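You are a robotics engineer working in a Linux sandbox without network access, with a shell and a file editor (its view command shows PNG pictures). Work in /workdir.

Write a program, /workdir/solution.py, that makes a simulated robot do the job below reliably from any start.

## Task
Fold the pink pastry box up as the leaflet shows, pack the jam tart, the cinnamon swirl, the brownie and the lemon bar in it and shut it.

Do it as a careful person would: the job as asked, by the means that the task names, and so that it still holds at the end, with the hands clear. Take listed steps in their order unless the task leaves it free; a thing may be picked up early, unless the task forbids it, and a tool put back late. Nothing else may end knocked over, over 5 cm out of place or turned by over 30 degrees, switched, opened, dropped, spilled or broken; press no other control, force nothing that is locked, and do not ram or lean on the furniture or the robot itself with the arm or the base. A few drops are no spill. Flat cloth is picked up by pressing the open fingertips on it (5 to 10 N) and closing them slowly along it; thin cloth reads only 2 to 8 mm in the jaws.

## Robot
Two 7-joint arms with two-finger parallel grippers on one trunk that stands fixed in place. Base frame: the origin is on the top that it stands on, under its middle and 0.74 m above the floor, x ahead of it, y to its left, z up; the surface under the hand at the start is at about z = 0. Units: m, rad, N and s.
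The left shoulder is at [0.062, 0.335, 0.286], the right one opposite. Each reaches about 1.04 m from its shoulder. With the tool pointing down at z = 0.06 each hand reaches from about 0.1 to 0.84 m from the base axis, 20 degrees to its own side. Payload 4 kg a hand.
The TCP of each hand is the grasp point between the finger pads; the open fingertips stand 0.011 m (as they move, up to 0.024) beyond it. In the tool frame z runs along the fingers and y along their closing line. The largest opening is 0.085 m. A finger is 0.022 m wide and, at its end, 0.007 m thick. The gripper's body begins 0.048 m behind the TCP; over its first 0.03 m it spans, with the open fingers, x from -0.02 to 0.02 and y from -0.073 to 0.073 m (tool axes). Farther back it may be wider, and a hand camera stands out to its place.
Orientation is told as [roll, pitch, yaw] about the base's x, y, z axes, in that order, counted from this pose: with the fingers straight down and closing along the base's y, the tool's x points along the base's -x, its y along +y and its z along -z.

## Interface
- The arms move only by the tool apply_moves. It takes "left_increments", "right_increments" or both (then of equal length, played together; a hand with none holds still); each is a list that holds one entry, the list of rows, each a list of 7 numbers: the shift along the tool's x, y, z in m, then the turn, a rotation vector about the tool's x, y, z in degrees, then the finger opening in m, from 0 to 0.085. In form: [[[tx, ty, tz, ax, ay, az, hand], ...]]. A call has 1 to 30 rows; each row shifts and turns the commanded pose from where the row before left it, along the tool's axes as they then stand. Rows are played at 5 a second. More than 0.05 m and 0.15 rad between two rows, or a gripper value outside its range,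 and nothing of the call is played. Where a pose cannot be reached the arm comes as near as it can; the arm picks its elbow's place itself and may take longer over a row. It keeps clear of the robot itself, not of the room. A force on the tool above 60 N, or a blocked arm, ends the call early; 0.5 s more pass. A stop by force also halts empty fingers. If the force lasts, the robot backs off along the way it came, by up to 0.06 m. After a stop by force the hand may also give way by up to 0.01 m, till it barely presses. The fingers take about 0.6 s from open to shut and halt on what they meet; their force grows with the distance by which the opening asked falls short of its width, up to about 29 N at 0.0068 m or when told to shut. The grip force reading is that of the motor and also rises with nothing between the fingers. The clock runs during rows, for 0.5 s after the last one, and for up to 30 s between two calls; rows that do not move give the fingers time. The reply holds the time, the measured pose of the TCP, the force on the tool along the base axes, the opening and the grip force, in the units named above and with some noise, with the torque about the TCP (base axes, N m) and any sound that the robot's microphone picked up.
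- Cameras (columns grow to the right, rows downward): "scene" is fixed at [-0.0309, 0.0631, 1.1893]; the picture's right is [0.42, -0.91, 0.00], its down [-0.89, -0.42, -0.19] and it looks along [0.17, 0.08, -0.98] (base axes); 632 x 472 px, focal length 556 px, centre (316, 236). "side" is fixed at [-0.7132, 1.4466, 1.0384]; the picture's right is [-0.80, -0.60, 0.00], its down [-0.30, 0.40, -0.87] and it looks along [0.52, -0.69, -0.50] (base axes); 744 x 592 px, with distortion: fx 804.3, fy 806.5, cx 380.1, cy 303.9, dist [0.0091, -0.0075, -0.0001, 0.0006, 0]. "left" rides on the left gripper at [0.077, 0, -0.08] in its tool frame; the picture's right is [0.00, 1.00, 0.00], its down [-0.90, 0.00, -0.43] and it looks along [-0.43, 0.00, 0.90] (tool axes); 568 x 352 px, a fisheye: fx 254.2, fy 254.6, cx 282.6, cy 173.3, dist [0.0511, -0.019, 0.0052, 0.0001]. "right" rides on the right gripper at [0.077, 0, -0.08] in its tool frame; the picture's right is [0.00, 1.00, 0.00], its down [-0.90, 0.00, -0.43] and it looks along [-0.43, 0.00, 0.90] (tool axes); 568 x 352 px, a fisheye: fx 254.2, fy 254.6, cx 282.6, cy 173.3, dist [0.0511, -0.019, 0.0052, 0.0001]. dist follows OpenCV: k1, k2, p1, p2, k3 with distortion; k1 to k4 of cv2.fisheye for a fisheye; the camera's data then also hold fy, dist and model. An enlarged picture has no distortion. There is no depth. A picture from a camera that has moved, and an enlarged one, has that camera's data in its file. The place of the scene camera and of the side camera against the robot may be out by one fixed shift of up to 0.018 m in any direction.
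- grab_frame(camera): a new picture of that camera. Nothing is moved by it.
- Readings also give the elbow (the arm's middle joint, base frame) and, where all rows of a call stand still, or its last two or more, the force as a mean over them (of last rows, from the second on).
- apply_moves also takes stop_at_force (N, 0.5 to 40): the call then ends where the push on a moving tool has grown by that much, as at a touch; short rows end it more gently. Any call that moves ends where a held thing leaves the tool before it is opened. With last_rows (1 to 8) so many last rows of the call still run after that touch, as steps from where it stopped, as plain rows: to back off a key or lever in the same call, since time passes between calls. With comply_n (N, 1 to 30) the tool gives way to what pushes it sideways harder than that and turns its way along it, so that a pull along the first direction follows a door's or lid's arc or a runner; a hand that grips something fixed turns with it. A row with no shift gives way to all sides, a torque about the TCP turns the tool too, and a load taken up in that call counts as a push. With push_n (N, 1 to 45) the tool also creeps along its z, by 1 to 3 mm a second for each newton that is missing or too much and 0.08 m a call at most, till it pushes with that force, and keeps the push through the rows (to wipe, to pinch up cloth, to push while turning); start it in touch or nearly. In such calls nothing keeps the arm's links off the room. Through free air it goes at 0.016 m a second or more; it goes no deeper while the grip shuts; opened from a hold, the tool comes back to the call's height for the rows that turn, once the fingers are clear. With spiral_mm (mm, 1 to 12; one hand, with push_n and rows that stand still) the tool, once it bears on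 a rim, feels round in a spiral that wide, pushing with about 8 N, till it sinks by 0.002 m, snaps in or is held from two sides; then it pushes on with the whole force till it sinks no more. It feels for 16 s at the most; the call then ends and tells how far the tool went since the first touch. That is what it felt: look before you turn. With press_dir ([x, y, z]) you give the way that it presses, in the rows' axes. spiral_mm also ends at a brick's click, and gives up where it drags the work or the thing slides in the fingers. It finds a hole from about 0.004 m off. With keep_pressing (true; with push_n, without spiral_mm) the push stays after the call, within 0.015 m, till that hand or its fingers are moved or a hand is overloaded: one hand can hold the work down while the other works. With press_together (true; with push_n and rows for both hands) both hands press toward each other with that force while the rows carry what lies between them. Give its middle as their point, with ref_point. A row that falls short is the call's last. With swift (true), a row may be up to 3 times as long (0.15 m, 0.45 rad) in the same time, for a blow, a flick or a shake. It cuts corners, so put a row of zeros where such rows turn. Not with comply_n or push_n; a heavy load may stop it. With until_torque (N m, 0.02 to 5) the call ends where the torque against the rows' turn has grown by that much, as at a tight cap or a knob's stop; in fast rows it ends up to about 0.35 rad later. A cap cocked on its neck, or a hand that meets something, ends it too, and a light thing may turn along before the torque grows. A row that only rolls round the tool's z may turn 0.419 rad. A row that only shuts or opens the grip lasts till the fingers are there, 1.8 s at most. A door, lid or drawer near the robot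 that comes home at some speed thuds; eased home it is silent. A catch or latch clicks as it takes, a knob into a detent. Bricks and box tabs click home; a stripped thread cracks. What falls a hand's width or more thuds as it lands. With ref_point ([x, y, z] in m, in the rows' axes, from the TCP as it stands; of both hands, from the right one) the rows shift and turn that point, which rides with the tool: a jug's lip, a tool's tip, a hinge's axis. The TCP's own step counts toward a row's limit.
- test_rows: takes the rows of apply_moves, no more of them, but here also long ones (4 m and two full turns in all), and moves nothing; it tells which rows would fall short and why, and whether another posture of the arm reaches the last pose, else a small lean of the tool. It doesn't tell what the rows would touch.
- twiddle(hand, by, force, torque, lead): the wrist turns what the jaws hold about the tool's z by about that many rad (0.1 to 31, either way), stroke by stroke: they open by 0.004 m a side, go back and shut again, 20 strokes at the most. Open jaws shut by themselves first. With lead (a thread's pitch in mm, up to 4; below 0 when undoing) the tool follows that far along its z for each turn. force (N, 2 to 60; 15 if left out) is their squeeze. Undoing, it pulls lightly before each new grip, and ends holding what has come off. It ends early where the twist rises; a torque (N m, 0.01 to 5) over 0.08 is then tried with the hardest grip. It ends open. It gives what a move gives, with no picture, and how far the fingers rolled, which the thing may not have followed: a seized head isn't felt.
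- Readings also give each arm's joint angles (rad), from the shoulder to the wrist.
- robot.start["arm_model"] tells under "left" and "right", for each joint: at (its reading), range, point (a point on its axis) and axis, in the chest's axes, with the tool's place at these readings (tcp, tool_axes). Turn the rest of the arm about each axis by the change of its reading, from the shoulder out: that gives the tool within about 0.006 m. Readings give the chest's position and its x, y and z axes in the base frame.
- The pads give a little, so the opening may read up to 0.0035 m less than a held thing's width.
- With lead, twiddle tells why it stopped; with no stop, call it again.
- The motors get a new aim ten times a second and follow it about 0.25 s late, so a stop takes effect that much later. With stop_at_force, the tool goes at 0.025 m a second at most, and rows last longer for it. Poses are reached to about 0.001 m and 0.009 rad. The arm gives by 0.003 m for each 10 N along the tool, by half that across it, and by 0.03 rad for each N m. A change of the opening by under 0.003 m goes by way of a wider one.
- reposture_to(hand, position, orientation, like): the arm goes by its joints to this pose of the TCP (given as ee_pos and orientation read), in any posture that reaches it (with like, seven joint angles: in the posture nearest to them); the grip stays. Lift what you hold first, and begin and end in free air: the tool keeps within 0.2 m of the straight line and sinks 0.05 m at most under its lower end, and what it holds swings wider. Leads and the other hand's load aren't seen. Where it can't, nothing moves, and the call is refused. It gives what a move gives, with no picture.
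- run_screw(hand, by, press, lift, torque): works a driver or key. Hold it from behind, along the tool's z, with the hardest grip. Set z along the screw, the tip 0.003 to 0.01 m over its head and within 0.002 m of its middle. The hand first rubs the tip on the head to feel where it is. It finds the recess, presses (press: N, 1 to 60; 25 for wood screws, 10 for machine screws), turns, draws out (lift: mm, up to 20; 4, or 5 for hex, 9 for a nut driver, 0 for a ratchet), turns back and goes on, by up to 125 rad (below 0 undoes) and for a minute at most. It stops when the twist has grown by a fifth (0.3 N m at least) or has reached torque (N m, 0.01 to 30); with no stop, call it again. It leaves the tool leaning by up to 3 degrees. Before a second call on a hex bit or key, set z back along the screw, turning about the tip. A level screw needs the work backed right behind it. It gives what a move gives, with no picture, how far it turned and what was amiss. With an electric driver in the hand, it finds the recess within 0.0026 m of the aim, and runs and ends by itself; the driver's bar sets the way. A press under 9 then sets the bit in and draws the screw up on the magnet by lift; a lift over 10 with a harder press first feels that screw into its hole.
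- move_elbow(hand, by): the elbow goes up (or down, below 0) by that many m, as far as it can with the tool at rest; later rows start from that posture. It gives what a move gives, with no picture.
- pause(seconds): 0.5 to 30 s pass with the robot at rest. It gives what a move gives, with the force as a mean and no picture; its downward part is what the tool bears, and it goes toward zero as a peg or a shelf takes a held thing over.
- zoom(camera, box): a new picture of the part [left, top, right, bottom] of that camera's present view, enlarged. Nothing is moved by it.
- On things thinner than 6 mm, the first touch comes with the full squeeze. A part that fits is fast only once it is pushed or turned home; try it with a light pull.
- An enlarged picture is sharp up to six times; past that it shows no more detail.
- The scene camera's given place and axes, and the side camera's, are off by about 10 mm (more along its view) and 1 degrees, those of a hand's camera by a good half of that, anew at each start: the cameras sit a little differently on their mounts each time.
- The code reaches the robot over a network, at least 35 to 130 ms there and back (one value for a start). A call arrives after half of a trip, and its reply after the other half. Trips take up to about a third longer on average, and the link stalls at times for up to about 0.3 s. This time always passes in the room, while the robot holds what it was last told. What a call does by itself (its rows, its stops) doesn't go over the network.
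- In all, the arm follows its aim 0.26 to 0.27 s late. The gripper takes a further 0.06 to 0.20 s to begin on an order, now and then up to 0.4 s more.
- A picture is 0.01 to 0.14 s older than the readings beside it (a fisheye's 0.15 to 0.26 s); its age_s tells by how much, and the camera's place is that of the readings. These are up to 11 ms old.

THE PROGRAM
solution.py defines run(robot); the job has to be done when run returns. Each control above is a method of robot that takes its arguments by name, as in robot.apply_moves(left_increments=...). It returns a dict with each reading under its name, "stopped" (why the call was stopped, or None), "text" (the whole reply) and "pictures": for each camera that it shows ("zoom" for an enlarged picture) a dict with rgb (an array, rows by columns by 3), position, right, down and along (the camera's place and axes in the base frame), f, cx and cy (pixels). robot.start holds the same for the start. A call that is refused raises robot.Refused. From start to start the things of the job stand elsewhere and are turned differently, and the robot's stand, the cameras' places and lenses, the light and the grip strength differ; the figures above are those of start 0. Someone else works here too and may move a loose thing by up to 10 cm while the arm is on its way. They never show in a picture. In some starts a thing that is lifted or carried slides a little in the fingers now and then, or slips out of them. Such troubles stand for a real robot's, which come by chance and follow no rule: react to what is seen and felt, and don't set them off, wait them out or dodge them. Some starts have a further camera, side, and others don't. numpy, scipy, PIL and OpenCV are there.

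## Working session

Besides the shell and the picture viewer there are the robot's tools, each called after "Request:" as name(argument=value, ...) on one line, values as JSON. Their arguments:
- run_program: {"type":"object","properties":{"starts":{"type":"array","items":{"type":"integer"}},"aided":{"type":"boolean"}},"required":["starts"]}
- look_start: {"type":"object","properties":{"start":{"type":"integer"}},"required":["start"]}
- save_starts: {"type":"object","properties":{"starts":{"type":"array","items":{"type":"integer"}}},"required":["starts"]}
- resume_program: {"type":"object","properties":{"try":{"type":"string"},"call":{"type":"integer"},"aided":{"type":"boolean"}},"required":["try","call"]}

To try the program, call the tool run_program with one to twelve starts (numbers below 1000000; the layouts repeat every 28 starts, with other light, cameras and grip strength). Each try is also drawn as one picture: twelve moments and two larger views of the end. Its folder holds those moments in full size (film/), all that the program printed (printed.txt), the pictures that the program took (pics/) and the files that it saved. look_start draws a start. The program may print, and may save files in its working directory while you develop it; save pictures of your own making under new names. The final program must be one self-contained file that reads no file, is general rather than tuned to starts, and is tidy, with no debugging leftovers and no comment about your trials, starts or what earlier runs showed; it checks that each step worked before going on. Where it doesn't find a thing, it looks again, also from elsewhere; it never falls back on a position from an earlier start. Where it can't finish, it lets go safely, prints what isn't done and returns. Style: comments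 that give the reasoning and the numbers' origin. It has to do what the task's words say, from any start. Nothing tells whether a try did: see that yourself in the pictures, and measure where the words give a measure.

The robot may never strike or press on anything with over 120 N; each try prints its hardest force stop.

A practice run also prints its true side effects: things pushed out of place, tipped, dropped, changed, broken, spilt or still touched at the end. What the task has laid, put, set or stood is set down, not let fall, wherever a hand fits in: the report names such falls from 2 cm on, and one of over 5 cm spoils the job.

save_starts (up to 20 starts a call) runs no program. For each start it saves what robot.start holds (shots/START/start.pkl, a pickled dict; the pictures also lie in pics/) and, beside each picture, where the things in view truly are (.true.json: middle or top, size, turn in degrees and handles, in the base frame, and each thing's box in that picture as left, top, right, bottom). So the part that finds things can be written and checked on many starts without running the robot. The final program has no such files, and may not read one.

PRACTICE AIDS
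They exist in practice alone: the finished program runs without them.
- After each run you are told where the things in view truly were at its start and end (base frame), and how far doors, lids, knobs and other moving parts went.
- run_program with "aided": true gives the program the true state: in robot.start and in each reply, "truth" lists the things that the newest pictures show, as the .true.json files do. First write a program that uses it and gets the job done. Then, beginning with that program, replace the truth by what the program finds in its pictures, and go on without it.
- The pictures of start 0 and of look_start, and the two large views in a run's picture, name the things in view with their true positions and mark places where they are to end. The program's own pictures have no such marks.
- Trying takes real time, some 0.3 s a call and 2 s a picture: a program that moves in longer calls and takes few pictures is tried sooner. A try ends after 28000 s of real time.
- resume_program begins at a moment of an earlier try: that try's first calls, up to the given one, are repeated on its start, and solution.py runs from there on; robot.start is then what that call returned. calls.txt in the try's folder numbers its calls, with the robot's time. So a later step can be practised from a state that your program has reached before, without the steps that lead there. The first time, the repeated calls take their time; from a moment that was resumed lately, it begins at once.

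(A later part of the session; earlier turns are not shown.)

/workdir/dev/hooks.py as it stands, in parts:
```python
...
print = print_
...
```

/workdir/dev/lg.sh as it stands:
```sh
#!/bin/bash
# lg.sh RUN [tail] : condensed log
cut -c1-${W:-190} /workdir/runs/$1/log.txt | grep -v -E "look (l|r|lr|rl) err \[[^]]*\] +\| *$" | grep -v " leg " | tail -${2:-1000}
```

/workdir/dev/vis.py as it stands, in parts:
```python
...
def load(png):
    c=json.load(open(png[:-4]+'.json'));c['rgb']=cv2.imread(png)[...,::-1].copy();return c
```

Request:
run_program(starts=[32,35,41,30,47,36], aided=true)

```text
start 32: the program ran to its end; ended at 477 s after 196 calls; force stops 0; side effects: none; picture: runs/047_start32/film.png
truly, at the start (base frame, m): pink pastry box middle [0.197, 0.054, 0.001], turned -91.0 degrees; jam tart middle [0.215, -0.234, 0.017], turned -68.0 degrees; pink pastry box inside top [0.198, 0.054, 0.002], turned -91.0 degrees; cinnamon swirl middle [0.25, -0.31, 0.017], turned -28.0 degrees; brownie middle [0.302, -0.2, 0.017], turned -60.0 degrees; lemon bar middle [0.336, -0.276, 0.017], turned -148.0 degrees; pink pastry box right lid wing middle [0.384, -0.047, 0.001], turned to 0.0 degrees (shut 90.0, open 0.0); pink pastry box lid flap middle [0.468, 0.05, 0.001], turned to 0.0 degrees (shut 90.0, open 0.0); pink pastry box lid middle [0.382, 0.051, 0.001], turned to 0.0 degrees (shut 90.0, open 0.0); pink pastry box right back ear middle [0.289, -0.055, 0.001], turned to 0.0 degrees (shut 90.0, open 0.0); pink pastry box back wall middle [0.291, 0.053, 0.001], turned to -0.0 degrees (shut 90.0, open 0.0); pink pastry box left lid wing middle [0.386, 0.149, 0.001], turned to 0.0 degrees (shut 90.0, open 0.0); serving slate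 middle [0.275, -0.255, 0.004], turned -68.0 degrees; pink pastry box right side middle [0.196, -0.054, 0.001], turned to -0.0 degrees (shut 90.0, open 0.0); pink pastry box left back ear middle [0.292, 0.16, 0.001], turned to 0.0 degrees (shut 90.0, open 0.0)
truly, at the end (base frame, m): pink pastry box middle [0.326, 0.126, 0.001], turned 18.0 degrees; jam tart middle [0.215, -0.234, 0.017], turned -68.0 degrees; pink pastry box inside top [0.325, 0.127, 0.002], turned 18.0 degrees; cinnamon swirl middle [0.25, -0.31, 0.017], turned -28.0 degrees; brownie middle [0.302, -0.2, 0.017], turned -60.0 degrees; lemon bar middle [0.336, -0.276, 0.017], turned -148.0 degrees; pink pastry box inner wall middle [0.359, 0.021, 0.063], turned to 8.4 degrees (shut 90.0, open 0.0); pink pastry box left side middle [0.247, 0.101, 0.028], turned to 85.9 degrees (shut 90.0, open 0.0); pink pastry box left front ear middle [0.295, 0.045, 0.03], turned to 83.4 degrees (shut 90.0, open 0.0); pink pastry box left back ear middle [0.218, 0.19, 0.028], turned to -0.6 degrees (shut 90.0, open 0.0); pink pastry box wall top middle [0.36, 0.02, 0.034], turned to 50.7 degrees (shut 90.0, open 0.0); pink pastry box right front ear middle [0.397, 0.079, 0.03], turned to 86.1 degrees (shut 90.0, open 0.0); pink pastry box right side middle [0.405, 0.152, 0.028], turned to 86.0 degrees (shut 90.0, open 0.0); pink pastry box front wall middle [0.353, 0.041, 0.016], turned to 34.5 degrees (shut 90.0, open 0.0); pink pastry box right back ear middle [0.376, 0.241, 0.028], turned to -0.5 degrees (shut 90.0, open 0.0); pink pastry box back wall middle [0.297, 0.216, 0.001], turned to 0.1 degrees (shut 90.0, open 0.0)
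truly, parts that move: pink pastry box right lid wing turns from 90 (shut) to 0 (open) degrees: 0 at the start, 0 to 0.1 on the way, 0.1 at the end; pink pastry box lid flap turns from 90 (shut) to 0 (open) degrees: 0 at the start, 0 to 0 on the way, 0 at the end; pink pastry box lid turns from 90 (shut) to 0 (open) degrees: 0 at the start, -0.1 to 0 on the way, -0.1 at the end; pink pastry box right back ear turns from 90 (shut) to 0 (open) degrees: 0 at the start, -14.3 to 0.3 on the way, -0.5 at the end; pink pastry box back wall turns from 90 (shut) to 0 (open) degrees: -0 at the start, -0 to 0.2 on the way, 0.1 at the end; pink pastry box left lid wing turns from 90 (shut) to 0 (open) degrees: 0 at the start, 0 to 0.2 on the way, 0.1 at the end; pink pastry box right side turns from 90 (shut) to 0 (open) degrees: -0 at the start, -0 to 144.8 on the way, 86 at the end; pink pastry box left back ear turns from 90 (shut) to 0 (open) degrees: 0 at the start, -14.1 to 0.3 on the way, -0.6 at the end

start 35: the program ran to its end; ended at 1210 s after 556 calls; force stops 0; side effects: none; picture: runs/047_start35/film.png
truly, at the start (base frame, m): pink pastry box middle [0.222, 0.17, 0.001], turned -122.0 degrees; jam tart middle [0.288, -0.164, 0.017], turned -105.0 degrees; pink pastry box inside top [0.223, 0.17, 0.002], turned -122.0 degrees; cinnamon swirl middle [0.27, -0.246, 0.017], turned -65.0 degrees; brownie middle [0.378, -0.19, 0.017], turned -97.0 degrees; lemon bar middle [0.359, -0.271, 0.017], turned 175.0 degrees; pink pastry box left lid wing middle [0.433, 0.154, 0.001], turned to 0.0 degrees (shut 90.0, open 0.0); pink pastry box lid middle [0.378, 0.073, 0.001], turned to 0.0 degrees (shut 90.0, open 0.0); pink pastry box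 lid flap middle [0.452, 0.027, 0.001], turned to 0.0 degrees (shut 90.0, open 0.0); pink pastry box left back ear middle [0.358, 0.212, 0.001], turned to 0.0 degrees (shut 90.0, open 0.0); pink pastry box back wall middle [0.302, 0.12, 0.001], turned to -0.0 degrees (shut 90.0, open 0.0); serving slate middle [0.323, -0.217, 0.004], turned -105.0 degrees; pink pastry box right lid wing middle [0.33, -0.012, 0.001], turned to 0.0 degrees (shut 90.0, open 0.0); pink pastry box left side middle [0.279, 0.262, 0.001], turned to -0.0 degrees (shut 90.0, open 0.0); pink pastry box right back ear middle [0.244, 0.029, 0.001], turned to 0.0 degrees (shut 90.0, open 0.0); pink pastry box right side middle [0.165, 0.078, 0.001], turned to -0.0 degrees (shut 90.0, open 0.0)
truly, at the end (base frame, m): pink pastry box middle [0.202, 0.101, 0.001], turned -101.0 degrees; jam tart middle [0.225, 0.061, 0.011], turned 17.0 degrees; pink pastry box inside top [0.203, 0.101, 0.002], turned -101.0 degrees; cinnamon swirl middle [0.242, 0.119, 0.011], turned -66.0 degrees; brownie middle [0.199, 0.143, 0.011], turned -117.0 degrees; lemon bar middle [0.186, 0.088, 0.011], turned -117.0 degrees; pink pastry box wall top middle [0.138, 0.114, 0.055], turned to 87.6 degrees (shut 90.0, open 0.0); pink pastry box front wall middle [0.136, 0.115, 0.028], turned to 89.5 degrees (shut 90.0, open 0.0); pink pastry box inner wall middle [0.141, 0.114, 0.029], turned to 91.6 degrees (shut 90.0, open 0.0); pink pastry box lid middle [0.205, 0.101, 0.052], turned to 92.8 degrees (shut 90.0, open 0.0); pink pastry box lid flap middle [0.143, 0.113, 0.026], turned to 87.4 degrees (shut 90.0, open 0.0); pink pastry box right front ear middle [0.128, 0.063, 0.028], turned to 89.6 degrees (shut 90.0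, open 0.0); pink pastry box left front ear middle [0.148, 0.165, 0.028], turned to 89.6 degrees (shut 90.0, open 0.0); pink pastry box left lid wing middle [0.218, 0.178, 0.031], turned to 88.1 degrees (shut 90.0, open 0.0); pink pastry box left side middle [0.218, 0.181, 0.028], turned to 89.4 degrees (shut 90.0, open 0.0); pink pastry box left back ear middle [0.276, 0.14, 0.028], turned to 89.6 degrees (shut 90.0, open 0.0)
truly, parts that move: pink pastry box left lid wing turns from 90 (shut) to 0 (open) degrees: 0 at the start, 0 to 146.7 on the way, 88.1 at the end; pink pastry box lid turns from 90 (shut) to 0 (open) degrees: 0 at the start, -0.1 to 92.8 on the way, 92.8 at the end; pink pastry box lid flap turns from 90 (shut) to 0 (open) degrees: 0 at the start, -1.9 to 112.6 on the way, 87.4 at the end; pink pastry box left back ear turns from 90 (shut) to 0 (open) degrees: 0 at the start, -12.9 to 140.9 on the way, 89.6 at the end; pink pastry box back wall turns from 90 (shut) to 0 (open) degrees: -0 at the start, -0.1 to 90.5 on the way, 90 at the end; pink pastry box right lid wing turns from 90 (shut) to 0 (open) degrees: 0 at the start, 0 to 150 on the way, 88.6 at the end; pink pastry box left side turns from 90 (shut) to 0 (open) degrees: -0 at the start, -0 to 144.1 on the way, 89.4 at the end; pink pastry box right back ear turns from 90 (shut) to 0 (open) degrees: 0 at the start, -16.6 to 139.3 on the way, 89.6 at the end

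start 41: the program ran to its end; ended at 451 s after 198 calls; force stops 0; side effects: none; picture: runs/047_start41/film.png
truly, at the start (base frame, m): pink pastry box middle [0.289, 0.04, 0.001], turned -66.0 degrees; jam tart middle [0.324, -0.26, 0.017], turned 139.0 degrees; pink pastry box inside top [0.29, 0.041, 0.002], turned -66.0 degrees; cinnamon swirl middle [0.258, -0.208, 0.017], turned 179.0 degrees; brownie middle [0.261, -0.33, 0.017], turned 147.0 degrees; lemon bar middle [0.197, -0.277, 0.017], turned 59.0 degrees; pink pastry box right side middle [0.333, -0.059, 0.001], turned to -0.0 degrees (shut 90.0, open 0.0); pink pastry box right back ear middle [0.418, -0.02, 0.001], turned to 0.0 degrees (shut 90.0, open 0.0); pink pastry box right front ear middle [0.247, -0.097, 0.001], turned to -0.0 degrees (shut 90.0, open 0.0); pink pastry box back wall middle [0.375, 0.078, 0.001], turned to -0.0 degrees (shut 90.0, open 0.0); pink pastry box right lid wing middle [0.5, 0.027, 0.001], turned to 0.0 degrees (shut 90.0, open 0.0); pink pastry box front wall middle [0.203, 0.002, 0.001], turned to -0.0 degrees (shut 90.0, open 0.0); pink pastry box wall top middle [0.176, -0.01, 0.001], turned to -0.0 degrees (shut 90.0, open 0.0); pink pastry box lid middle [0.458, 0.115, 0.001], turned to 0.0 degrees (shut 90.0, open 0.0); serving slate middle [0.261, -0.269, 0.004], turned 139.0 degrees; pink pastry box inner wall middle [0.149, -0.022, 0.001], turned to -0.0 degrees (shut 90.0, open 0.0)
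truly, at the end (base frame, m): pink pastry box middle [0.391, -0.002, 0.001], turned -145.0 degrees; jam tart middle [0.324, -0.26, 0.017], turned 139.0 degrees; pink pastry box inside top [0.391, -0.003, 0.002], turned -145.0 degrees; cinnamon swirl middle [0.258, -0.208, 0.017], turned 179.0 degrees; brownie middle [0.261, -0.33, 0.017], turned 147.0 degrees; lemon bar middle [0.197, -0.277, 0.017], turned 59.0 degrees; pink pastry box right back ear middle [0.374, -0.128, 0.028], turned to -8.0 degrees (shut 90.0, open 0.0); pink pastry box left back ear middle [0.515, -0.029, 0.028], turned to -6.4 degrees (shut 90.0, open 0.0); pink pastry box right side middle [0.323, -0.049, 0.028], turned to 87.1 degrees (shut 90.0, open 0.0); pink pastry box left side middle [0.458, 0.046, 0.028], turned to 86.5 degrees (shut 90.0, open 0.0); pink pastry box back wall middle [0.445, -0.079, 0.001], turned to 0.1 degrees (shut 90.0, open 0.0); pink pastry box inner wall middle [0.325, 0.092, 0.059], turned to 21.0 degrees (shut 90.0, open 0.0); pink pastry box right front ear middle [0.309, 0.022, 0.029], turned to 86.5 degrees (shut 90.0, open 0.0); pink pastry box left front ear middle [0.395, 0.085, 0.03], turned to 82.8 degrees (shut 90.0, open 0.0); pink pastry box lid middle [0.497, -0.153, 0.001], turned to -0.1 degrees (shut 90.0, open 0.0); pink pastry box front wall middle [0.339, 0.072, 0.014], turned to 29.5 degrees (shut 90.0, open 0.0)
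truly, parts that move: pink pastry box right side turns from 90 (shut) to 0 (open) degrees: -0 at the start, -0 to 146.7 on the way, 87.1 at the end; pink pastry box right back ear turns from 90 (shut) to 0 (open) degrees: 0 at the start, -21 to 0 on the way, -8 at the end; pink pastry box right front ear turns from 90 (shut) to 0 (open) degrees: -0 at the start, -21 to 146.1 on the way, 86.5 at the end; pink pastry box back wall turns from 90 (shut) to 0 (open) degrees: -0 at the start, -0.1 to 0.2 on the way, 0.1 at the end; pink pastry box right lid wing turns from 90 (shut) to 0 (open) degrees: 0 at the start, 0 to 0.2 on the way, 0.2 at the end; pink pastry box front wall turns from 90 (shut) to 0 (open) degrees: -0 at the start, -0.1 to 59.4 on the way, 29.5 at the end; pink pastry box wall top turns from 90 (shut) to 0 (open) degrees: -0 at the start, -0 to 73.2 on the way, 41.6 at the end; pink pastry box lid turns from 90 (shut) to 0 (open) degrees: 0 at the start, -0.1 to 0 on the way, -0.1 at the end

start 30: the program ran to its end; ended at 442 s after 197 calls; force stops 0; side effects: none; picture: runs/047_start30/film.png
truly, at the start (base frame, m): pink pastry box middle [0.302, -0.317, 0.001], turned -97.0 degrees; jam tart middle [0.162, -0.609, 0.017], turned -85.0 degrees; pink pastry box inside top [0.303, -0.317, 0.002], turned -97.0 degrees; cinnamon swirl middle [0.174, -0.692, 0.017], turned -45.0 degrees; brownie middle [0.256, -0.602, 0.017], turned -77.0 degrees; lemon bar middle [0.266, -0.684, 0.017], turned -165.0 degrees; pastry box leaflet middle [0.472, 0.173, 0.133], turned -88.0 degrees; serving slate middle [0.214, -0.646, 0.004], turned -85.0 degrees; pink pastry box left lid wing middle [0.5, -0.242, 0.001], turned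 to 0.0 degrees (shut 90.0, open 0.0); pink pastry box left back ear middle [0.407, -0.221, 0.001], turned to 0.0 degrees (shut 90.0, open 0.0); pink pastry box left side middle [0.315, -0.21, 0.001], turned to -0.0 degrees (shut 90.0, open 0.0); pink pastry box lid middle [0.485, -0.339, 0.001], turned to 0.0 degrees (shut 90.0, open 0.0); pink pastry box lid flap middle [0.571, -0.349, 0.001], turned to 0.0 degrees (shut 90.0, open 0.0); pink pastry box back wall middle [0.395, -0.328, 0.001], turned to -0.0 degrees (shut 90.0, open 0.0)
truly, at the end (base frame, m): pink pastry box middle [0.291, -0.131, 0.001], turned -126.0 degrees; jam tart middle [0.162, -0.609, 0.017], turned -85.0 degrees; pink pastry box inside top [0.292, -0.131, 0.002], turned -126.0 degrees; cinnamon swirl middle [0.174, -0.692, 0.017], turned -45.0 degrees; brownie middle [0.256, -0.602, 0.017], turned -77.0 degrees; lemon bar middle [0.266, -0.684, 0.017], turned -165.0 degrees; pink pastry box left back ear middle [0.415, -0.119, 0.028], turned to -0.6 degrees (shut 90.0, open 0.0); pink pastry box right back ear middle [0.316, -0.254, 0.028], turned to -0.5 degrees (shut 90.0, open 0.0); pink pastry box left side middle [0.34, -0.064, 0.028], turned to 85.3 degrees (shut 90.0, open 0.0); pink pastry box right side middle [0.241, -0.198, 0.028], turned to 84.5 degrees (shut 90.0, open 0.0); pink pastry box back wall middle [0.366, -0.187, 0.001], turned to 0.1 degrees (shut 90.0, open 0.0); pink pastry box inner wall middle [0.201, -0.064, 0.062], turned to 6.4 degrees (shut 90.0, open 0.0); pink pastry box left front ear middle [0.269, -0.048, 0.03], turned to 86.2 degrees (shut 90.0, open 0.0); pink pastry box right front ear middle [0.204, -0.135, 0.03], turned to 84.9 degrees (shut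 90.0, open 0.0); pink pastry box wall top middle [0.2, -0.064, 0.033], turned to 53.0 degrees (shut 90.0, open 0.0); pink pastry box front wall middle [0.218, -0.077, 0.016], turned to 32.7 degrees (shut 90.0, open 0.0)
truly, parts that move: pink pastry box left lid wing turns from 90 (shut) to 0 (open) degrees: 0 at the start, 0 to 0.2 on the way, 0.2 at the end; pink pastry box left back ear turns from 90 (shut) to 0 (open) degrees: 0 at the start, -12.2 to 0.1 on the way, -0.6 at the end; pink pastry box left side turns from 90 (shut) to 0 (open) degrees: -0 at the start, -0 to 143.8 on the way, 85.3 at the end; pink pastry box lid turns from 90 (shut) to 0 (open) degrees: 0 at the start, -0.2 to 0 on the way, -0.1 at the end; pink pastry box lid flap turns from 90 (shut) to 0 (open) degrees: 0 at the start, 0 to 0.1 on the way, 0.1 at the end; pink pastry box back wall turns from 90 (shut) to 0 (open) degrees: -0 at the start, -0 to 0.2 on the way, 0.1 at the end; pink pastry box front wall turns from 90 (shut) to 0 (open) degrees: -0 at the start, -0.1 to 63.3 on the way, 32.7 at the end; pink pastry box right side turns from 90 (shut) to 0 (open) degrees: -0 at the start, -0 to 142.4 on the way, 84.5 at the end

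start 47: the program ran to its end; ended at 756 s after 326 calls; force stops 0; side effects: none; picture: runs/047_start47/film.png
truly, at the start (base frame, m): pink pastry box middle [0.284, 0.004, 0.001], turned -78.0 degrees; jam tart middle [0.28, -0.214, 0.017], turned -75.0 degrees; pink pastry box inside top [0.285, 0.004, 0.002], turned -78.0 degrees; cinnamon swirl middle [0.305, -0.294, 0.017], turned -35.0 degrees; brownie middle [0.371, -0.192, 0.017], turned -67.0 degrees; lemon bar middle [0.394, -0.272, 0.017], turned -155.0 degrees; pink pastry box right lid wing middle [0.488, -0.053, 0.001], turned to 0.0 degrees (shut 90.0, open 0.0); pink pastry box lid flap middle [0.549, 0.06, 0.001], turned to 0.0 degrees (shut 90.0, open 0.0); pink pastry box lid middle [0.464, 0.042, 0.001], turned to 0.0 degrees (shut 90.0, open 0.0); pink pastry box right back ear middle [0.397, -0.082, 0.001], turned to 0.0 degrees (shut 90.0, open 0.0); pink pastry box back wall middle [0.376, 0.024, 0.001], turned to -0.0 degrees (shut 90.0, open 0.0); pink pastry box left lid wing middle [0.447, 0.139, 0.001], turned to 0.0 degrees (shut 90.0, open 0.0); pink pastry box left back ear middle [0.353, 0.129, 0.001], turned to 0.0 degrees (shut 90.0, open 0.0); pink pastry box right side middle [0.306, -0.102, 0.001], turned to -0.0 degrees (shut 90.0, open 0.0); serving slate middle [0.337, -0.242, 0.004], turned -75.0 degrees; pink pastry box left side middle [0.261, 0.11, 0.001], turned to -0.0 degrees (shut 90.0, open 0.0)
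truly, at the end (base frame, m): pink pastry box middle [0.441, -0.041, 0.001], turned 75.0 degrees; jam tart middle [0.28, -0.214, 0.017], turned -75.0 degrees; pink pastry box inside top [0.44, -0.041, 0.002], turned 75.0 degrees; cinnamon swirl middle [0.305, -0.294, 0.017], turned -35.0 degrees; brownie middle [0.371, -0.192, 0.017], turned -67.0 degrees; lemon bar middle [0.394, -0.272, 0.017], turned -155.0 degrees; pink pastry box right side middle [0.462, 0.037, 0.028], turned to 89.9 degrees (shut 90.0, open 0.0); pink pastry box wall top middle [0.504, -0.059, 0.055], turned to 88.8 degrees (shut 90.0, open 0.0); pink pastry box right back ear middle [0.388, 0.028, 0.028], turned to 81.6 degrees (shut 90.0, open 0.0); pink pastry box right front ear middle [0.517, -0.009, 0.028], turned to 89.6 degrees (shut 90.0, open 0.0); pink pastry box inner wall middle [0.501, -0.058, 0.029], turned to 90.4 degrees (shut 90.0, open 0.0); pink pastry box front wall middle [0.506, -0.059, 0.028], turned to 89.5 degrees (shut 90.0, open 0.0); pink pastry box left back ear middle [0.362, -0.074, 0.028], turned to 84.7 degrees (shut 90.0, open 0.0); pink pastry box back wall middle [0.35, -0.016, 0.001], turned to -0.1 degrees (shut 90.0, open 0.0); pink pastry box left side middle [0.419, -0.12, 0.028], turned to 89.2 degrees (shut 90.0, open 0.0); pink pastry box right lid wing middle [0.286, 0.103, 0.001], turned to 0.2 degrees (shut 90.0, open 0.0)
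truly, parts that move: pink pastry box right lid wing turns from 90 (shut) to 0 (open) degrees: 0 at the start, 0 to 0.2 on the way, 0.2 at the end; pink pastry box lid flap turns from 90 (shut) to 0 (open) degrees: 0 at the start, 0 to 84.4 on the way, 46 at the end; pink pastry box lid turns from 90 (shut) to 0 (open) degrees: 0 at the start, -0.2 to 0.1 on the way, 0 at the end; pink pastry box right back ear turns from 90 (shut) to 0 (open) degrees: 0 at the start, -16.9 to 138.9 on the way, 81.6 at the end; pink pastry box back wall turns from 90 (shut) to 0 (open) degrees: -0 at the start, -0.6 to 1.8 on the way, -0.1 at the end; pink pastry box left lid wing turns from 90 (shut) to 0 (open) degrees: 0 at the start, 0 to 0.2 on the way, 0.2 at the end; pink pastry box left back ear turns from 90 (shut) to 0 (open) degrees: 0 at the start, -11.9 to 143.8 on the way, 84.7 at the end; pink pastry box right side turns from 90 (shut) to 0 (open) degrees: -0 at the start, -0 to 145.3 on the way, 89.9 at the end

start 36: the program ran to its end; ended at 491 s after 212 calls; force stops 0; side effects: none; picture: runs/047_start36/film.png
truly, at the start (base frame, m): pink pastry box middle [0.385, 0.121, 0.001], turned -154.0 degrees; jam tart middle [0.235, -0.275, 0.017], turned 27.0 degrees; pink pastry box inside top [0.385, 0.12, 0.002], turned -154.0 degrees; cinnamon swirl middle [0.309, -0.234, 0.017], turned 67.0 degrees; brownie middle [0.195, -0.19, 0.017], turned 35.0 degrees; lemon bar middle [0.268, -0.151, 0.017], turned -53.0 degrees; pink pastry box back wall middle [0.426, 0.036, 0.001], turned to -0.0 degrees (shut 90.0, open 0.0); pink pastry box left side middle [0.482, 0.168, 0.001], turned to -0.0 degrees (shut 90.0, open 0.0);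 pink pastry box left back ear middle [0.522, 0.084, 0.001], turned to 0.0 degrees (shut 90.0, open 0.0); pink pastry box lid middle [0.465, -0.045, 0.001], turned to 0.0 degrees (shut 90.0, open 0.0); serving slate middle [0.251, -0.213, 0.004], turned 27.0 degrees; pink pastry box front wall middle [0.344, 0.206, 0.001], turned to -0.0 degrees (shut 90.0, open 0.0); pink pastry box left lid wing middle [0.555, -0.006, 0.001], turned to 0.0 degrees (shut 90.0, open 0.0); pink pastry box left front ear middle [0.441, 0.253, 0.001], turned to -0.0 degrees (shut 90.0, open 0.0); pink pastry box lid flap middle [0.502, -0.123, 0.001], turned to 0.0 degrees (shut 90.0, open 0.0); pink pastry box right side middle [0.287, 0.075, 0.001], turned to -0.0 degrees (shut 90.0, open 0.0)
truly, at the end (base frame, m): pink pastry box middle [0.454, 0.003, 0.001], turned -164.0 degrees; jam tart middle [0.235, -0.275, 0.017], turned 27.0 degrees; pink pastry box inside top [0.454, 0.002, 0.002], turned -164.0 degrees; cinnamon swirl middle [0.309, -0.234, 0.017], turned 67.0 degrees; brownie middle [0.195, -0.19, 0.017], turned 35.0 degrees; lemon bar middle [0.268, -0.151, 0.017], turned -53.0 degrees; pink pastry box left front ear middle [0.501, 0.072, 0.035], turned to 112.6 degrees (shut 90.0, open 0.0); pink pastry box left side middle [0.54, 0.027, 0.027], turned to 71.3 degrees (shut 90.0, open 0.0); pink pastry box right front ear middle [0.377, 0.037, 0.035], turned to 112.5 degrees (shut 90.0, open 0.0); pink pastry box left back ear middle [0.566, -0.063, 0.026], turned to -0.5 degrees (shut 90.0, open 0.0); pink pastry box inner wall middle [0.43, 0.088, 0.013], turned to 13.2 degrees (shut 90.0, open 0.0); pink pastry box right side middle [0.367, -0.022, 0.027], turned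 to 71.0 degrees (shut 90.0, open 0.0); pink pastry box wall top middle [0.422, 0.115, 0.015], turned to 156.4 degrees (shut 90.0, open 0.0); pink pastry box front wall middle [0.428, 0.093, 0.008], turned to 14.6 degrees (shut 90.0, open 0.0); pink pastry box right back ear middle [0.393, -0.112, 0.026], turned to -0.4 degrees (shut 90.0, open 0.0); pink pastry box back wall middle [0.479, -0.088, 0.001], turned to 0.1 degrees (shut 90.0, open 0.0)
truly, parts that move: pink pastry box back wall turns from 90 (shut) to 0 (open) degrees: -0 at the start, -0 to 0.2 on the way, 0.1 at the end; pink pastry box left side turns from 90 (shut) to 0 (open) degrees: -0 at the start, -0 to 144.3 on the way, 71.3 at the end; pink pastry box left back ear turns from 90 (shut) to 0 (open) degrees: 0 at the start, -13.3 to 0 on the way, -0.5 at the end; pink pastry box lid turns from 90 (shut) to 0 (open) degrees: 0 at the start, -0.1 to 0 on the way, -0.1 at the end; pink pastry box front wall turns from 90 (shut) to 0 (open) degrees: -0 at the start, -0.1 to 61.1 on the way, 14.6 at the end; pink pastry box left lid wing turns from 90 (shut) to 0 (open) degrees: 0 at the start, 0 to 0.1 on the way, 0.1 at the end; pink pastry box left front ear turns from 90 (shut) to 0 (open) degrees: -0 at the start, -13.4 to 151.8 on the way, 112.6 at the end; pink pastry box lid flap turns from 90 (shut) to 0 (open) degrees: 0 at the start, 0 to 0 on the way, 0 at the end
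```

```bash
cd /workdir; for s in 32 35 41 30 47 36; do echo "--- $s"; dev/lg.sh 047_start$s | awk '/raise the front wall real/{f=1} f' | grep -v -E "choose|locate" | head -16; done
```

```text
--- 32
[336 #138] == raise the front wall real 560
[398 #165]   INSPECT r err [ 0.   1.2 -0.4] | Rs=86 Ls=86 Rfe=86 Lfe=83 F=34 T=51 I=8 | F+8 T-6
[401 #167]   INSPECT r err [-0.1  1.2 -0.5] | Rs=86 Ls=86 Rfe=86 Lfe=83 F=34 T=51 I=8 | F+7
[405 #169]   INSPECT r err [-0.1  1.3 -0.5] | Rs=86 Ls=86 Rfe=86 Lfe=83 F=34 T=51 I=8 | F+6
[413 #171]   INSPECT r err [-0.   1.3 -0.5] | Rs=86 Ls=86 Rfe=86 Lfe=83 F=34 T=51 I=8 | F+7
[413 #171] PRINT While trying to raise the front wall: the box is not in sight.
[419 #175]   INSPECT r bel [5] err [-0.2  1.2 -0.5] | Rs=86 Ls=86 Rfe=86 Lfe=83 F=34 T=51 I=8 | T-13
[423 #177]   INSPECT r err [-0.2  1.2 -0.5] | Rs=86 Ls=86 Rfe=86 Lfe=83 F=34 T=51 I=8 | F+7 T-12
[427 #179]   INSPECT r err [-0.2  1.2 -0.5] | Rs=86 Ls=86 Rfe=86 Lfe=83 F=34 T=51 I=8 | F+6 T-9
[437 #182]   INSPECT l err [-0.1  1.2 -0.5] | Rs=86 Ls=86 Rfe=86 Lfe=83 F=34 T=51 I=8 | F+6 T-12
[437 #182] PRINT While trying to raise the front wall: the box is not in sight.
[443 #186]   INSPECT l FAILED err [-0.1  1.2 -0.5] | Rs=86 Ls=86 Rfe=86 Lfe=83 F=34 T=51 I=8 | F+6 T-12
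[443 #186]   INSPECT-search l err [ 0.2  1.3 -0.6] | Rs=86 Ls=86 Rfe=86 Lfe=83 F=34 T=51 I=8 | F+6 T-8
[461 #188]   INSPECT l err [ 0.6  0.9 -0.5] | Rs=86 Ls=86 Rfe=86 Lfe=83 F=34 T=51 I=8 | F+6 T-12
[465 #190]   INSPECT l err [ 0.7  0.9 -0.5] | Rs=86 Ls=86 Rfe=86 Lfe=83 F=34 T=51 I=8 | F+6 T-12
[471 #192]   INSPECT l err [ 0.7  0.6 -0.5] | Rs=86 Ls=86 Rfe=86 Lfe=83 F=34 T=51 I=8 | F+5 T-8
--- 35
[362 #156] == raise the front wall real 552
[432 #184]   INSPECT r err [-0.6  0.2  0.6] | Rs=86 Ls=86 Rfe=83 Lfe=88 F=34 T=51 I=7 Rbe=-4 | F+7 T-6
[432 #184] == lock the inner wall real 678
[438 #188]   look rl err [-0.2  1.   0.6]  | T-7
[445 #193]   look rl err [ 0.3 -0.5  0.2]  | T-6 I+5
[490 #220]    TXT heard: click, click
[496 #224]   INSPECT r err [-0.8  0.1  0.3] | Rbe=-4 | 
[496 #224] == fold in the back ears real 793
[567 #254]   INSPECT l err [-0.2  2.1  0.5] | Rbe=82 | 
[615 #274]   INSPECT l err [-0.2  1.6 -0.5] | Rbe=82 Lbe=83 | 
[615 #274] == get hold of the lid real 975
[703 #313]   INSPECT r err [ 0.7 -1.   0.1] | T=88 Rbe=82 Lbe=83 Fl=45 | Fl-8
[712 #316]   INSPECT l err [ 0.4 -0.8  0.1] | T=88 Rbe=82 Lbe=83 Fl=45 | 
[712 #316] == raise the back wall real 1128
[771 #348]   INSPECT l err [-1.   0.5  0.4] | T=88 Rbe=82 Lbe=83 B=14 L=3 Fl=38 | 
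[771 #348] == fold the lid's wings real 1207
--- 41
[330 #141] == raise the front wall real 494
[387 #168]   INSPECT l err [ 0.3 -0.7  0.3] | Rs=87 Ls=86 Rfe=86 Lfe=83 F=30 T=42 I=21 Rbe=-8 Lbe=-6 | F+10 I-14
[391 #170]   INSPECT l err [ 0.4 -0.7  0.2] | Rs=87 Ls=86 Rfe=86 Lfe=83 F=30 T=42 I=21 Rbe=-8 Lbe=-6 | F+10 I-15
[397 #172]   INSPECT l err [ 0.5 -0.5  0.2] | Rs=87 Ls=86 Rfe=86 Lfe=83 F=30 T=42 I=21 Rbe=-8 Lbe=-6 | F+10 I-11
[401 #174]   INSPECT l err [ 0.7 -0.4  0.1] | Rs=87 Ls=86 Rfe=86 Lfe=83 F=30 T=42 I=21 Rbe=-8 Lbe=-6 | F+10 I-11
[401 #174] PRINT While trying to raise the front wall: the box is not in sight.
[407 #178]   INSPECT l FAILED err [ 0.7 -0.4  0.1] | Rs=87 Ls=86 Rfe=86 Lfe=83 F=30 T=42 I=21 Rbe=-8 Lbe=-6 | F+10 I-11
[407 #178]   INSPECT-search l err [ 0.4 -0.3  0.3] | Rs=87 Ls=86 Rfe=86 Lfe=83 F=30 T=42 I=21 Rbe=-8 Lbe=-6 | F+10 I-14
[420 #180]   INSPECT l err [ 0.3 -0.3  0.3] | Rs=87 Ls=86 Rfe=86 Lfe=83 F=30 T=42 I=21 Rbe=-8 Lbe=-6 | F+10 I-14
[424 #182]   INSPECT l err [ 0.3 -0.3  0.2] | Rs=87 Ls=86 Rfe=86 Lfe=83 F=30 T=42 I=21 Rbe=-8 Lbe=-6 | F+10 I-14
[428 #184]   INSPECT l err [ 0.4 -0.3  0.2] | Rs=87 Ls=86 Rfe=86 Lfe=83 F=30 T=42 I=21 Rbe=-8 Lbe=-6 | F+10 I-11
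[428 #184] PRINT While trying to raise the front wall: the box is not in sight.
[434 #188]   INSPECT l bel [9] err [0.8 0.1 0.3] | Rs=87 Ls=86 Rfe=86 Lfe=83 F=30 T=42 I=21 Rbe=-8 Lbe=-6 | F+7 T-5 I-13
[438 #190]   INSPECT l err [0.8 0.  0.3] | Rs=87 Ls=86 Rfe=86 Lfe=83 F=30 T=42 I=21 Rbe=-8 Lbe=-6 | F+9 I-11
[442 #192]   INSPECT l err [ 0.8 -0.1  0.3] | Rs=87 Ls=86 Rfe=86 Lfe=83 F=30 T=42 I=21 Rbe=-8 Lbe=-6 | F+10 I-14
[445 #194]   INSPECT l err [ 0.9 -0.1  0.3] | Rs=87 Ls=86 Rfe=86 Lfe=83 F=30 T=42 I=21 Rbe=-8 Lbe=-6 | F+10 I-11
--- 30
[323 #140] == raise the front wall real 509
[379 #167]   INSPECT l err [-0.4 -0.2 -0.2] | Rs=84 Ls=85 Rfe=85 Lfe=86 F=33 T=53 I=6 | F+11 T-9
[383 #169]   INSPECT l err [-0.1 -0.2 -0.3] | Rs=84 Ls=85 Rfe=85 Lfe=86 F=33 T=53 I=6 | F+8 I+4
[388 #171]   INSPECT l err [-0.2 -0.2 -0.3] | Rs=84 Ls=85 Rfe=85 Lfe=86 F=33 T=53 I=6 | F+13
[392 #173]   INSPECT l err [ 0.  -0.2 -0.4] | Rs=84 Ls=85 Rfe=85 Lfe=86 F=33 T=53 I=6 | F+8 I+4
[392 #173] PRINT While trying to raise the front wall: the box is not in sight.
[398 #177]   INSPECT l bel [6] err [ 1.3  0.4 -0.2] | Rs=84 Ls=85 Rfe=85 Lfe=86 F=33 T=53 I=6 | F+12 T-7 I+4
[402 #179]   INSPECT l err [ 1.1  0.4 -0.2] | Rs=84 Ls=85 Rfe=85 Lfe=86 F=33 T=53 I=6 | F+8 I+4
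[406 #181]   INSPECT l err [ 1.   0.5 -0.1] | Rs=84 Ls=85 Rfe=85 Lfe=86 F=33 T=53 I=6 | F+8 I+4
[410 #183]   INSPECT l err [ 0.9  0.5 -0.1] | Rs=84 Ls=85 Rfe=85 Lfe=86 F=33 T=53 I=6 | F+7 I+4
[410 #183] PRINT While trying to raise the front wall: the box is not in sight.
[415 #187]   INSPECT l FAILED err [ 0.9  0.5 -0.1] | Rs=84 Ls=85 Rfe=85 Lfe=86 F=33 T=53 I=6 | F+7 T-14 I+4
[415 #187]   INSPECT-search l err [-1.4 -0.4 -0.3] | Rs=84 Ls=85 Rfe=85 Lfe=86 F=33 T=53 I=6 | F+7 T-10
[429 #189]   INSPECT l err [-1.4 -0.5 -0.2] | Rs=84 Ls=85 Rfe=85 Lfe=86 F=33 T=53 I=6 | T-11
[432 #191]   INSPECT l err [-1.3 -0.6 -0.2] | Rs=84 Ls=85 Rfe=85 Lfe=86 F=33 T=53 I=6 | T-11
[436 #193]   INSPECT l err [-1.2 -0.5 -0.3] | Rs=84 Ls=85 Rfe=85 Lfe=86 F=33 T=53 I=6 | T-8
--- 47
[324 #132] == raise the front wall real 525
[408 #169]   INSPECT r err [-0.9  1.1 -0.2] | Rs=86 Ls=85 Rfe=84 Lfe=84 F=35 T=51 I=6 Rbe=-5 | T-11 I+5
[408 #169] == lock the inner wall real 683
[421 #174]   look rl err [-0.6  1.4 -0.3]  | T-9 I+8
[428 #179]   look rl err [-0.9  0.7 -0.4]  | T-10 I+8
[477 #206]    TXT heard: click, click
[483 #210]   INSPECT r err [-1.7  0.7 -0.3] | Rbe=-5 | 
[483 #210] == fold in the back ears real 806
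[537 #231]   INSPECT r err [-0.   0.4 -0.2] | Rbe=-5 Lbe=85 | 
[592 #252]   INSPECT l err [ 0.3  2.3 -0.4] | Rbe=82 Lbe=85 | 
[592 #252] == get hold of the lid real 975
[673 #291]   INSPECT l err [ 0.4  1.2 -0.6] | Rbe=82 Lbe=85 Fl=46 | 
[673 #291] == raise the back wall real 1103
[684 #293]    TXT left hand out of reach, approached as far as the arm can: row 3 (row 3: joint 1 at its end (1 is at the shoulder); short by 0.012 m and 0.0 rad)
[684 #293] PRINT While trying to raise the back wall: the left arm fell short.
[726 #310]    TXT left hand out of reach, approached as far as the arm can: row 20 (row 20: joint 1 at its end (1 is at the shoulder); short by 0.012 m and 0.052 rad)
--- 36
[299 #124] == raise the front wall real 473
[357 #151]   INSPECT l err [ 0.3 -0.1 -0.2] | Rs=84 Ls=86 Rfe=87 Lfe=85 F=31 T=53 I=8 | F+7 T-10
[357 #151] == lock the inner wall real 559
[364 #155]   look lr err [ 0.6  0.1 -0.4]  | T-7 I+6
[371 #160]   look lr err [ 0.1  0.5 -0.5]  | T-8 I+5
[414 #187] PRINT While trying to lock the inner wall: the tabs have not clicked.
[420 #191]   INSPECT l FAILED bel [89] err [ 1.7 -1.  -0.5] | Rs=71 Ls=71 Rfe=112 Lfe=113 F=15 T=156 I=13 | Rs+14 Ls+15 Rfe-26 Lfe-28 F+18 T-112
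[420 #191]   INSPECT-search l FAILED bel [89] err [ 1.7 -1.  -0.5] | Rs=71 Ls=71 Rfe=112 Lfe=113 F=15 T=156 I=13 | Rs+14 Ls+15 Rfe-26 Lfe-28 F+18 T-112
[434 #193]   INSPECT l err [ 1.1 -4.5 -0.1] | Rs=71 Ls=71 Rfe=112 Lfe=113 F=15 T=156 I=13 | Rfe-27 Lfe-28 F+27 I+52
[438 #195]   INSPECT l err [ 0.4 -6.7 -0.1] | Rs=71 Ls=71 Rfe=112 Lfe=113 F=15 T=156 I=13 | Rfe-28 Lfe-28 F+26 I+52
[448 #198]   INSPECT l err [ 1.1 -7.5 -0. ] | Rs=71 Ls=71 Rfe=112 Lfe=113 F=15 T=156 I=13 | Ls+14 Rfe-27 Lfe-28 F+31 T-105 I+52
[448 #198] PRINT While trying to lock the inner wall: the box is not in sight.
[454 #202]   INSPECT l FAILED bel [4] err [ 1.1 -7.5 -0. ] | Rs=71 Ls=71 Rfe=112 Lfe=113 F=15 T=156 I=13 | Ls+14 Rfe-27 Lfe-28 F+31 T-105 I+52
[454 #202]   INSPECT-search l err [ 2.4 -0.6  0.2] | Rs=71 Ls=71 Rfe=112 Lfe=113 F=15 T=156 I=13 | Ls+14 Rfe-27 Lfe-28 F+31 T-117 I+13
[467 #204]   INSPECT l FAILED bel [9] err [ 2.4 -0.6  0.2] | Rs=71 Ls=71 Rfe=112 Lfe=113 F=15 T=156 I=13 | Ls+14 Rfe-27 Lfe-28 F+31 T-117 I+13
[467 #204]   INSPECT-search l err [ -0.3 -12.9  -0.6] | Rs=71 Ls=71 Rfe=112 Lfe=113 F=15 T=156 I=13 | Rfe-28 Lfe-28 F+38 T-106 I+52
```

```bash
cd /workdir; v(){ awk -v a=$2 -v b=$3 '{n=substr($1,2)+0} n>=a&&n<=b' runs/$1/verbose.txt | sed -E 's/ \|.*//; s/ +/ /g; s/\[ /[/g; s/[RL](s|fe|be)=-?[0-9]+ ?//g' | cut -c1-130; }; v 047_start36 140 172; echo; v 047_start35 194 220
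```

```text
#140 324 lift_edge l [-2.2 -187.7 14.3] F [-1.3 -4.9 1.5] g 0.1/24 F=4 T=4 I=4 
#141 327 lift_edge l [-2.3 -181.4 32.1] F [0.3 -5.3 2.4] g 0.1/24 F=2 T=15 I=15 
#142 330 lift_edge l [-2.3 -166.7 46. ] F [-0.8 -4.3 3.6] g 0.1/24 T=35 I=20 
#143 332 move l [-1.3 -194.4 45.7] F [-0.5 0.2 -0.9] g 0.1/25 T=11 I=4 
#144 333 move l [-2.1 -197.8 2.7] F [0.2 0.6 -0.2] g 0.1/26 
#145 341 move l [0.1 -60.3 58.5] F [0. -1. 2.2] g 0.1/24 F=60 I=19 
#146 350 fold l [0. -60.4 58.2] F [0.9 -0.5 2.5] g 0.1/24 F=60 T=92 I=17 
#147 352 move l [-1.2 -162.2 78.4] F [0.5 -0.1 -0.1] g 0.1/26 F=31 T=53 I=8 
#148 354 rise l [-1.5 -161.4 133.4] F [-0.2 0.2 0.4] g 0.1/26 F=31 T=53 I=8 
#149 355 rise r [3.4 53.8 124.7] F [0.2 0.2 0.7] g 0.0/28 
#150 357 travel l [-5.4 -131.2 163.6] F [0.8 0.2 -0.3] g 0.1/26 
#152 360 travel r [1.2 54.3 130.2] F [0.4 0.1 -0.8] g 0.0/27 
#153 364 travel l [-1.3 -164.3 134.1] F [-0.5 -0.1 0.7] g 60.1/0 
#156 366 descend r [1. 55.6 71.8] F [-0.6 -0.8 -0.2] g 0.0/27 
#157 369 descend r [0.4 55.9 8.7] F [-0.7 0. 0. ] g 0.0/27 
#158 371 pin r [-0.2 55.3 3.5] F [4.5 0.3 15.5] g 0.0/24 
#162 372 descend l [-1.8 -164.8 79.6] F [-0.6 0.1 0. ] g 60.1/0 F=30 T=53 I=8 
#163 374 descend l [-0.6 -164.6 64.6] F [0.1 0.6 0. ] g 60.1/0 
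#164 376 move l [-0.4 -120.7 75.7] F [-0.5 -0.1 0. ] g 60.1/0 F=48 T=66 I=9 
#165 378 move l [0.3 -81.4 75.7] F [0.1 -0.7 -0.2] g 60.1/0 F=61 T=80 I=11 
#166 380 move l [0.4 -67.9 66.9] F [-0.5 0.2 -0.4] g 65.3/0 F=33 T=67 I=9 
#167 381 move l [-0.2 -66.3 51.8] F [-0.5 -0.5 1.3] g 65.3/1 F=27 T=85 I=12 
#168 382 move l [0.9 -66.2 44.5] F [-1. -1. 0.9] g 65.3/1 F=21 T=95 I=14 
#169 383 move l [1. -58. 47.] F [1.3 -10.3 11.6] g 37.7/6 F=41 T=112 I=8 
#170 385 move l [0.8 -53.4 26.9] F [0.2 -0.7 1. ] g 33.3/1 F=25 T=140 I=14 
#171 386 move l [0.5 -55.8 16.1] F [0.4 0.1 0.9] g 27.3/0 F=16 T=153 I=14 
#172 388 move l [0.7 -58.3 17.1] F [-0.7 0.4 0.4] g 20.8/0 F=16 T=152 I=13 

#195 447 descend r [1.2 -164.3 82.1] F [-0.4 0.9 0.5] g 60.9/0 
#196 448 descend r [2.2 -166.1 63.8] F [0.1 -0.4 0.5] g 60.9/0 
#197 451 move r [2.7 -123.3 74.6] F [-0.3 -1. -0.1] g 60.4/0 F=52 T=60 I=8 
#198 453 move r [1.7 -83.6 75.8] F [0.5 -0.8 0. ] g 60.4/0 F=68 T=72 I=10 
#199 454 move r [1.9 -69.3 67.6] F [0.6 0.9 1.6] g 64.7/0 F=73 T=80 I=13 
#200 456 move r [2.2 -65.5 54.2] F [-0.9 1. 6.8] g 65.5/2 F=73 T=84 I=23 
#201 457 move r [2.2 -64. 48.2] F [-1.9 2.3 8. ] g 66.7/4 F=75 T=56 I=58 
#202 458 move r [2.1 -52.4 42.7] F [-0. -0.7 1.5] g 36.6/1 F=88 T=59 I=59 
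#203 459 move r [2. -53.3 26.7] F [-0.4 1.1 0.9] g 33.2/0 F=88 T=75 I=63 
#204 460 move r [3.2 -56. 16. ] F [-0. 0.3 1.1] g 27.6/1 T=82 I=72 
#205 462 move r [2.2 -59.5 16.5] F [-0.2 0.5 -0.5] g 20.9/0 T=83 I=78 
#206 464 move r [1.7 -65.4 17.9] F [1.3 3.3 -1.1] g 6.2/6 T=74 I=106 
#207 466 move r [1.5 -65.4 16.7] F [0.8 1.7 5.8] g 6.2/5 T=78 I=102 
#208 468 move r [-1. -59.3 9.3] F [-0.2 0.1 -0.7] g 20.0/0 T=80 I=99 
#209 470 move r [1.2 -57.8 17.5] F [-0.4 -1.8 -0.2] g 20.8/1 T=80 I=99 
#210 472 move r [0.1 -64.6 17.6] F [0.1 0.2 -0.6] g 6.5/6 T=81 I=99 
#211 474 move r [0.1 -64.7 17.6] F [-0.6 -0.8 7.1] g 6.5/6 T=82 I=99 
#212 476 move r [-0.9 -58.9 8.9] F [-0.4 -0.5 1.3] g 20.8/0 T=81 I=98 
#213 478 move r [0. -56.5 17.5] F [-1.5 -2.6 0.3] g 21.6/1 T=81 I=98 
#214 480 move r [-0. -64.4 18.2] F [1.8 2.3 -0.8] g 6.2/22 T=82 I=99 
#215 482 move r [0. -64.4 18. ] F [-1.9 1. 9. ] g 6.2/6 T=83 I=98 
#216 484 move r [-0. -59.9 9.4] F [-0.5 0.6 0.3] g 20.5/0 T=84 I=96 
#217 485 move r [-0.6 -63.9 65.8] F [-0.5 0.2 0.8] g 20.5/0 
#218 487 perform r [-0.6 -63.8 65.7] F [-0.3 -0.6 0. ] g 0.0/20 
#219 489 perform r [-0.1 -63.3 56.3] F [0.2 -0.4 -0.4] g 0.0/21 T=84 I=95 STOP
#220 490 perform r [-0.1 -62.4 55.5] F [-3.2 -1.5 15.2] g 0.0/16 
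```

```bash
cd /workdir; dev/lg.sh 047_start47 14; grep -E "^#[0-9]+ [0-9]+ [a-z_]+ l " runs/047_start47/verbose.txt | sed -E 's/ l \[.*\|/ /; s/ +/ /g' | awk 'NR%5==0 || (substr($1,2)+0>283 && substr($1,2)+0<296)' | cut -c1-90; python3 - <<'EOF'
import pickle,numpy as np
s=pickle.load(open('/workdir/shots/0/start.pkl','rb'))
for side in('left','right'):
    print(side)
    m=s['arm_model'][side]
    print({k:v for k,v in m.items() if k!='joints'} if isinstance(m,dict) else '')
    for j in (m['joints'] if 'joints' in m else []): print(j)
EOF
```

```text
[673 #291] == raise the back wall real 1103
[673 #291] choose back wall l [0. 0.] hold [ 25. -30.  90.  12.] [441.9  42.6  80.4] -> stay (0.0s)
[684 #293]    TXT left hand out of reach, approached as far as the arm can: row 3 (row 3: joint 1 at its end (1 is at the shoulder); short by 0.012 m and 0.0 rad)
[684 #293] PRINT While trying to raise the back wall: the left arm fell short.
[690 #297] choose back wall l [0. 0.] hold [-25. -30.  90.  12.] [442.4  41.7  80.5] -> [442.4 -18.3  80.5] (2.4s)
[711 #307] choose back wall l [0. 0.] hold [ 25. -30.  90.  12.] [441.8 -16.8  79.8] -> stay (0.0s)
[726 #310]    TXT left hand out of reach, approached as far as the arm can: row 20 (row 20: joint 1 at its end (1 is at the shoulder); short by 0.012 m and 0.052 rad)
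[726 #310] PRINT While trying to raise the back wall: the left arm fell short.
[733 #314] choose back wall l [0. 0.] hold [ 25. -30.  90.  12.] [440.2 -17.3  79.8] -> [440.2 -77.3  59.8] (2.4s)
[749 #321]    TXT left hand out of reach, approached as far as the arm can: row 3 (row 3: joint 1 at its end (1 is at the shoulder); short by 0.006 m and 0.035 rad)
[749 #321] PRINT While trying to raise the back wall: the left arm fell short.
[754 #324] PRINT Not done: raise the back wall; fold the lid's wings; fold the lid's flap; pack the pastries; shut the lid.
[756 #326] END real 1186
[756 #326] Rbe=82 Lbe=85 Fl=46 {'brownie': ([-164.0, 29.0, 17.0], 0), 'lemon bar': ([-235.0, -14.0, 17.0], 0), 'cinnamon swirl': ([-280.0, 66.0, 17.0], 0), 'jam tart': ([-209.0, 111.0, 17.0]
#15 45 travel [320 23 164] q [ 33 24 -23 107 12 51 63]
#20 55 bring_box [370 81 26] q [ 25 40 -19 116 26 28 76]
#29 76 pin [319 122 27] q [ 30 37 -2 120 -14 32 -30]
#61 139 descend [296 214 95] q [ 46 18 25 138 -16 27 -109]
#66 148 lift_edge [297 210 24] q [ 34 32 10 140 -29 10 -98]
#71 159 move [296 211 69] q [ 43 23 21 139 -23 21 -103]
#76 179 rise [296 211 152] q [ 58 9 36 133 -8 40 -118]
#98 235 rise [366 121 145] q [ 48 18 27 123 -31 38 -99]
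#107 261 carry [340 -19 47] q [ 32 43 -29 105 31 40 90]
#113 277 travel [332 94 149] q [ 60 18 35 124 -33 40 -92]
#134 334 travel [379 142 150] q [ 45 21 19 115 -9 46 -22]
#140 343 carry [380 131 46] q [ 36 34 6 119 -7 27 5]
#149 359 pin [296 92 27] q [ 40 34 8 130 -50 22 -46]
#176 426 descend [288 86 31] q [ 63 33 7 132 35 13 73]
#217 502 descend [358 107 96] q [ 52 30 35 120 -43 45 -48]
#234 554 travel [296 228 180] q [144 -61 65 131 52 88 1]
#247 582 fold [326 122 51] q [168 -78 87 128 78 85 3]
#256 603 descend [382 133 96] q [162 -58 98 119 64 68 -64]
#261 613 rise [455 122 149] q [163 -55 100 101 56 76 -67]
#289 668 rise [290 71 144] q [ 165 -47 99 119 42 58 -123]
#290 673 travel [281 148 181] q [164 -66 65 126 56 94 -18]
#293 684 travel [195 90 154] q [175 -35 92 131 43 56 -11]
#294 685 rise [193 92 204] q [167 -32 80 126 36 64 -6]
#301 703 descend [455 123 95] q [173 -44 130 105 42 52 -54]
#306 711 rise [455 64 150] q [173 -54 106 96 54 74 -68]
#318 744 descend [455 62 96] q [175 -54 115 99 54 64 -68]
#324 754 rise [459 37 151] q [175 -69 87 92 69 92 -73]
left
{'at': [0.36704, 0.64647, -0.35203, 0.98995, 0.20944, 1.53554, 2.48221], 'range': [[-3.05433, 3.05433], [-2.19911, 2.19911], [-3.05433, 3.05433], [0.03491, 2.53073], [-3.05433, 3.05433], [-2.04204, 2.04204], [-3.05433, 3.05433]], 'point': [[0.06, 0.33, -0.1283], [0.0619, 0.335, 0.0], [0.1825, 0.2955, 0.168], [0.297, 0.2451, 0.3372], [0.4578, 0.1124, 0.3313], [0.5414, 0.0474, 0.3276], [0.5414, 0.0473, 0.1601]], 'axis': [[0.0, 0.0, -1.0], [0.3589, 0.9334, 0.0], [0.5623, -0.2162, 0.7982], [0.5937, 0.7774, -0.2077], [0.7898, -0.6124, -0.0348], [0.6128, 0.7902, 0.0001], [0.0004, -0.0002, -1.0]], 'slides': [False, False, False, False, False, False, False], 'tcp': [0.5414, 0.0472, 0.0181], 'tool_axes': [[-1.0, 0.0003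, -0.0004], [0.0003, 1.0, -0.0002], [0.0004, -0.0002, -1.0]]}
right
{'at': [0.82606, 0.4496, 1.52018, 1.7565, -0.4578, 1.38178, -2.36108], 'range': [[-3.05433, 3.05433], [-2.19911, 2.19911], [-3.05433, 3.05433], [0.03491, 2.53073], [-3.05433, 3.05433], [-2.04204, 2.04204], [-3.05433, 3.05433]], 'point': [[0.06, -0.33, -0.1283], [0.064, -0.3336, 0.0], [0.1306, -0.2707, 0.1895], [0.1962, -0.1991, 0.3762], [0.3453, -0.3387, 0.3343], [0.4193, -0.4119, 0.3144], [0.4194, -0.4117, 0.1469]], 'axis': [[0.0, 0.0, 1.0], [-0.7353, 0.6778, 0.0], [-0.2946, -0.3195, -0.9006], [0.5725, 0.6956, -0.4341], [-0.6976, 0.6914, 0.1879], [0.7039, 0.7103, 0.0], [-0.0001, 0.0, 1.0]], 'slides': [False, False, False, False, False, False, False], 'tcp': [0.4195, -0.4117, 0.0049], 'tool_axes': [[-1.0, 0.0004, -0.0001], [0.0004, 1.0, 0.0], [0.0001, 0.0, -1.0]]}
```

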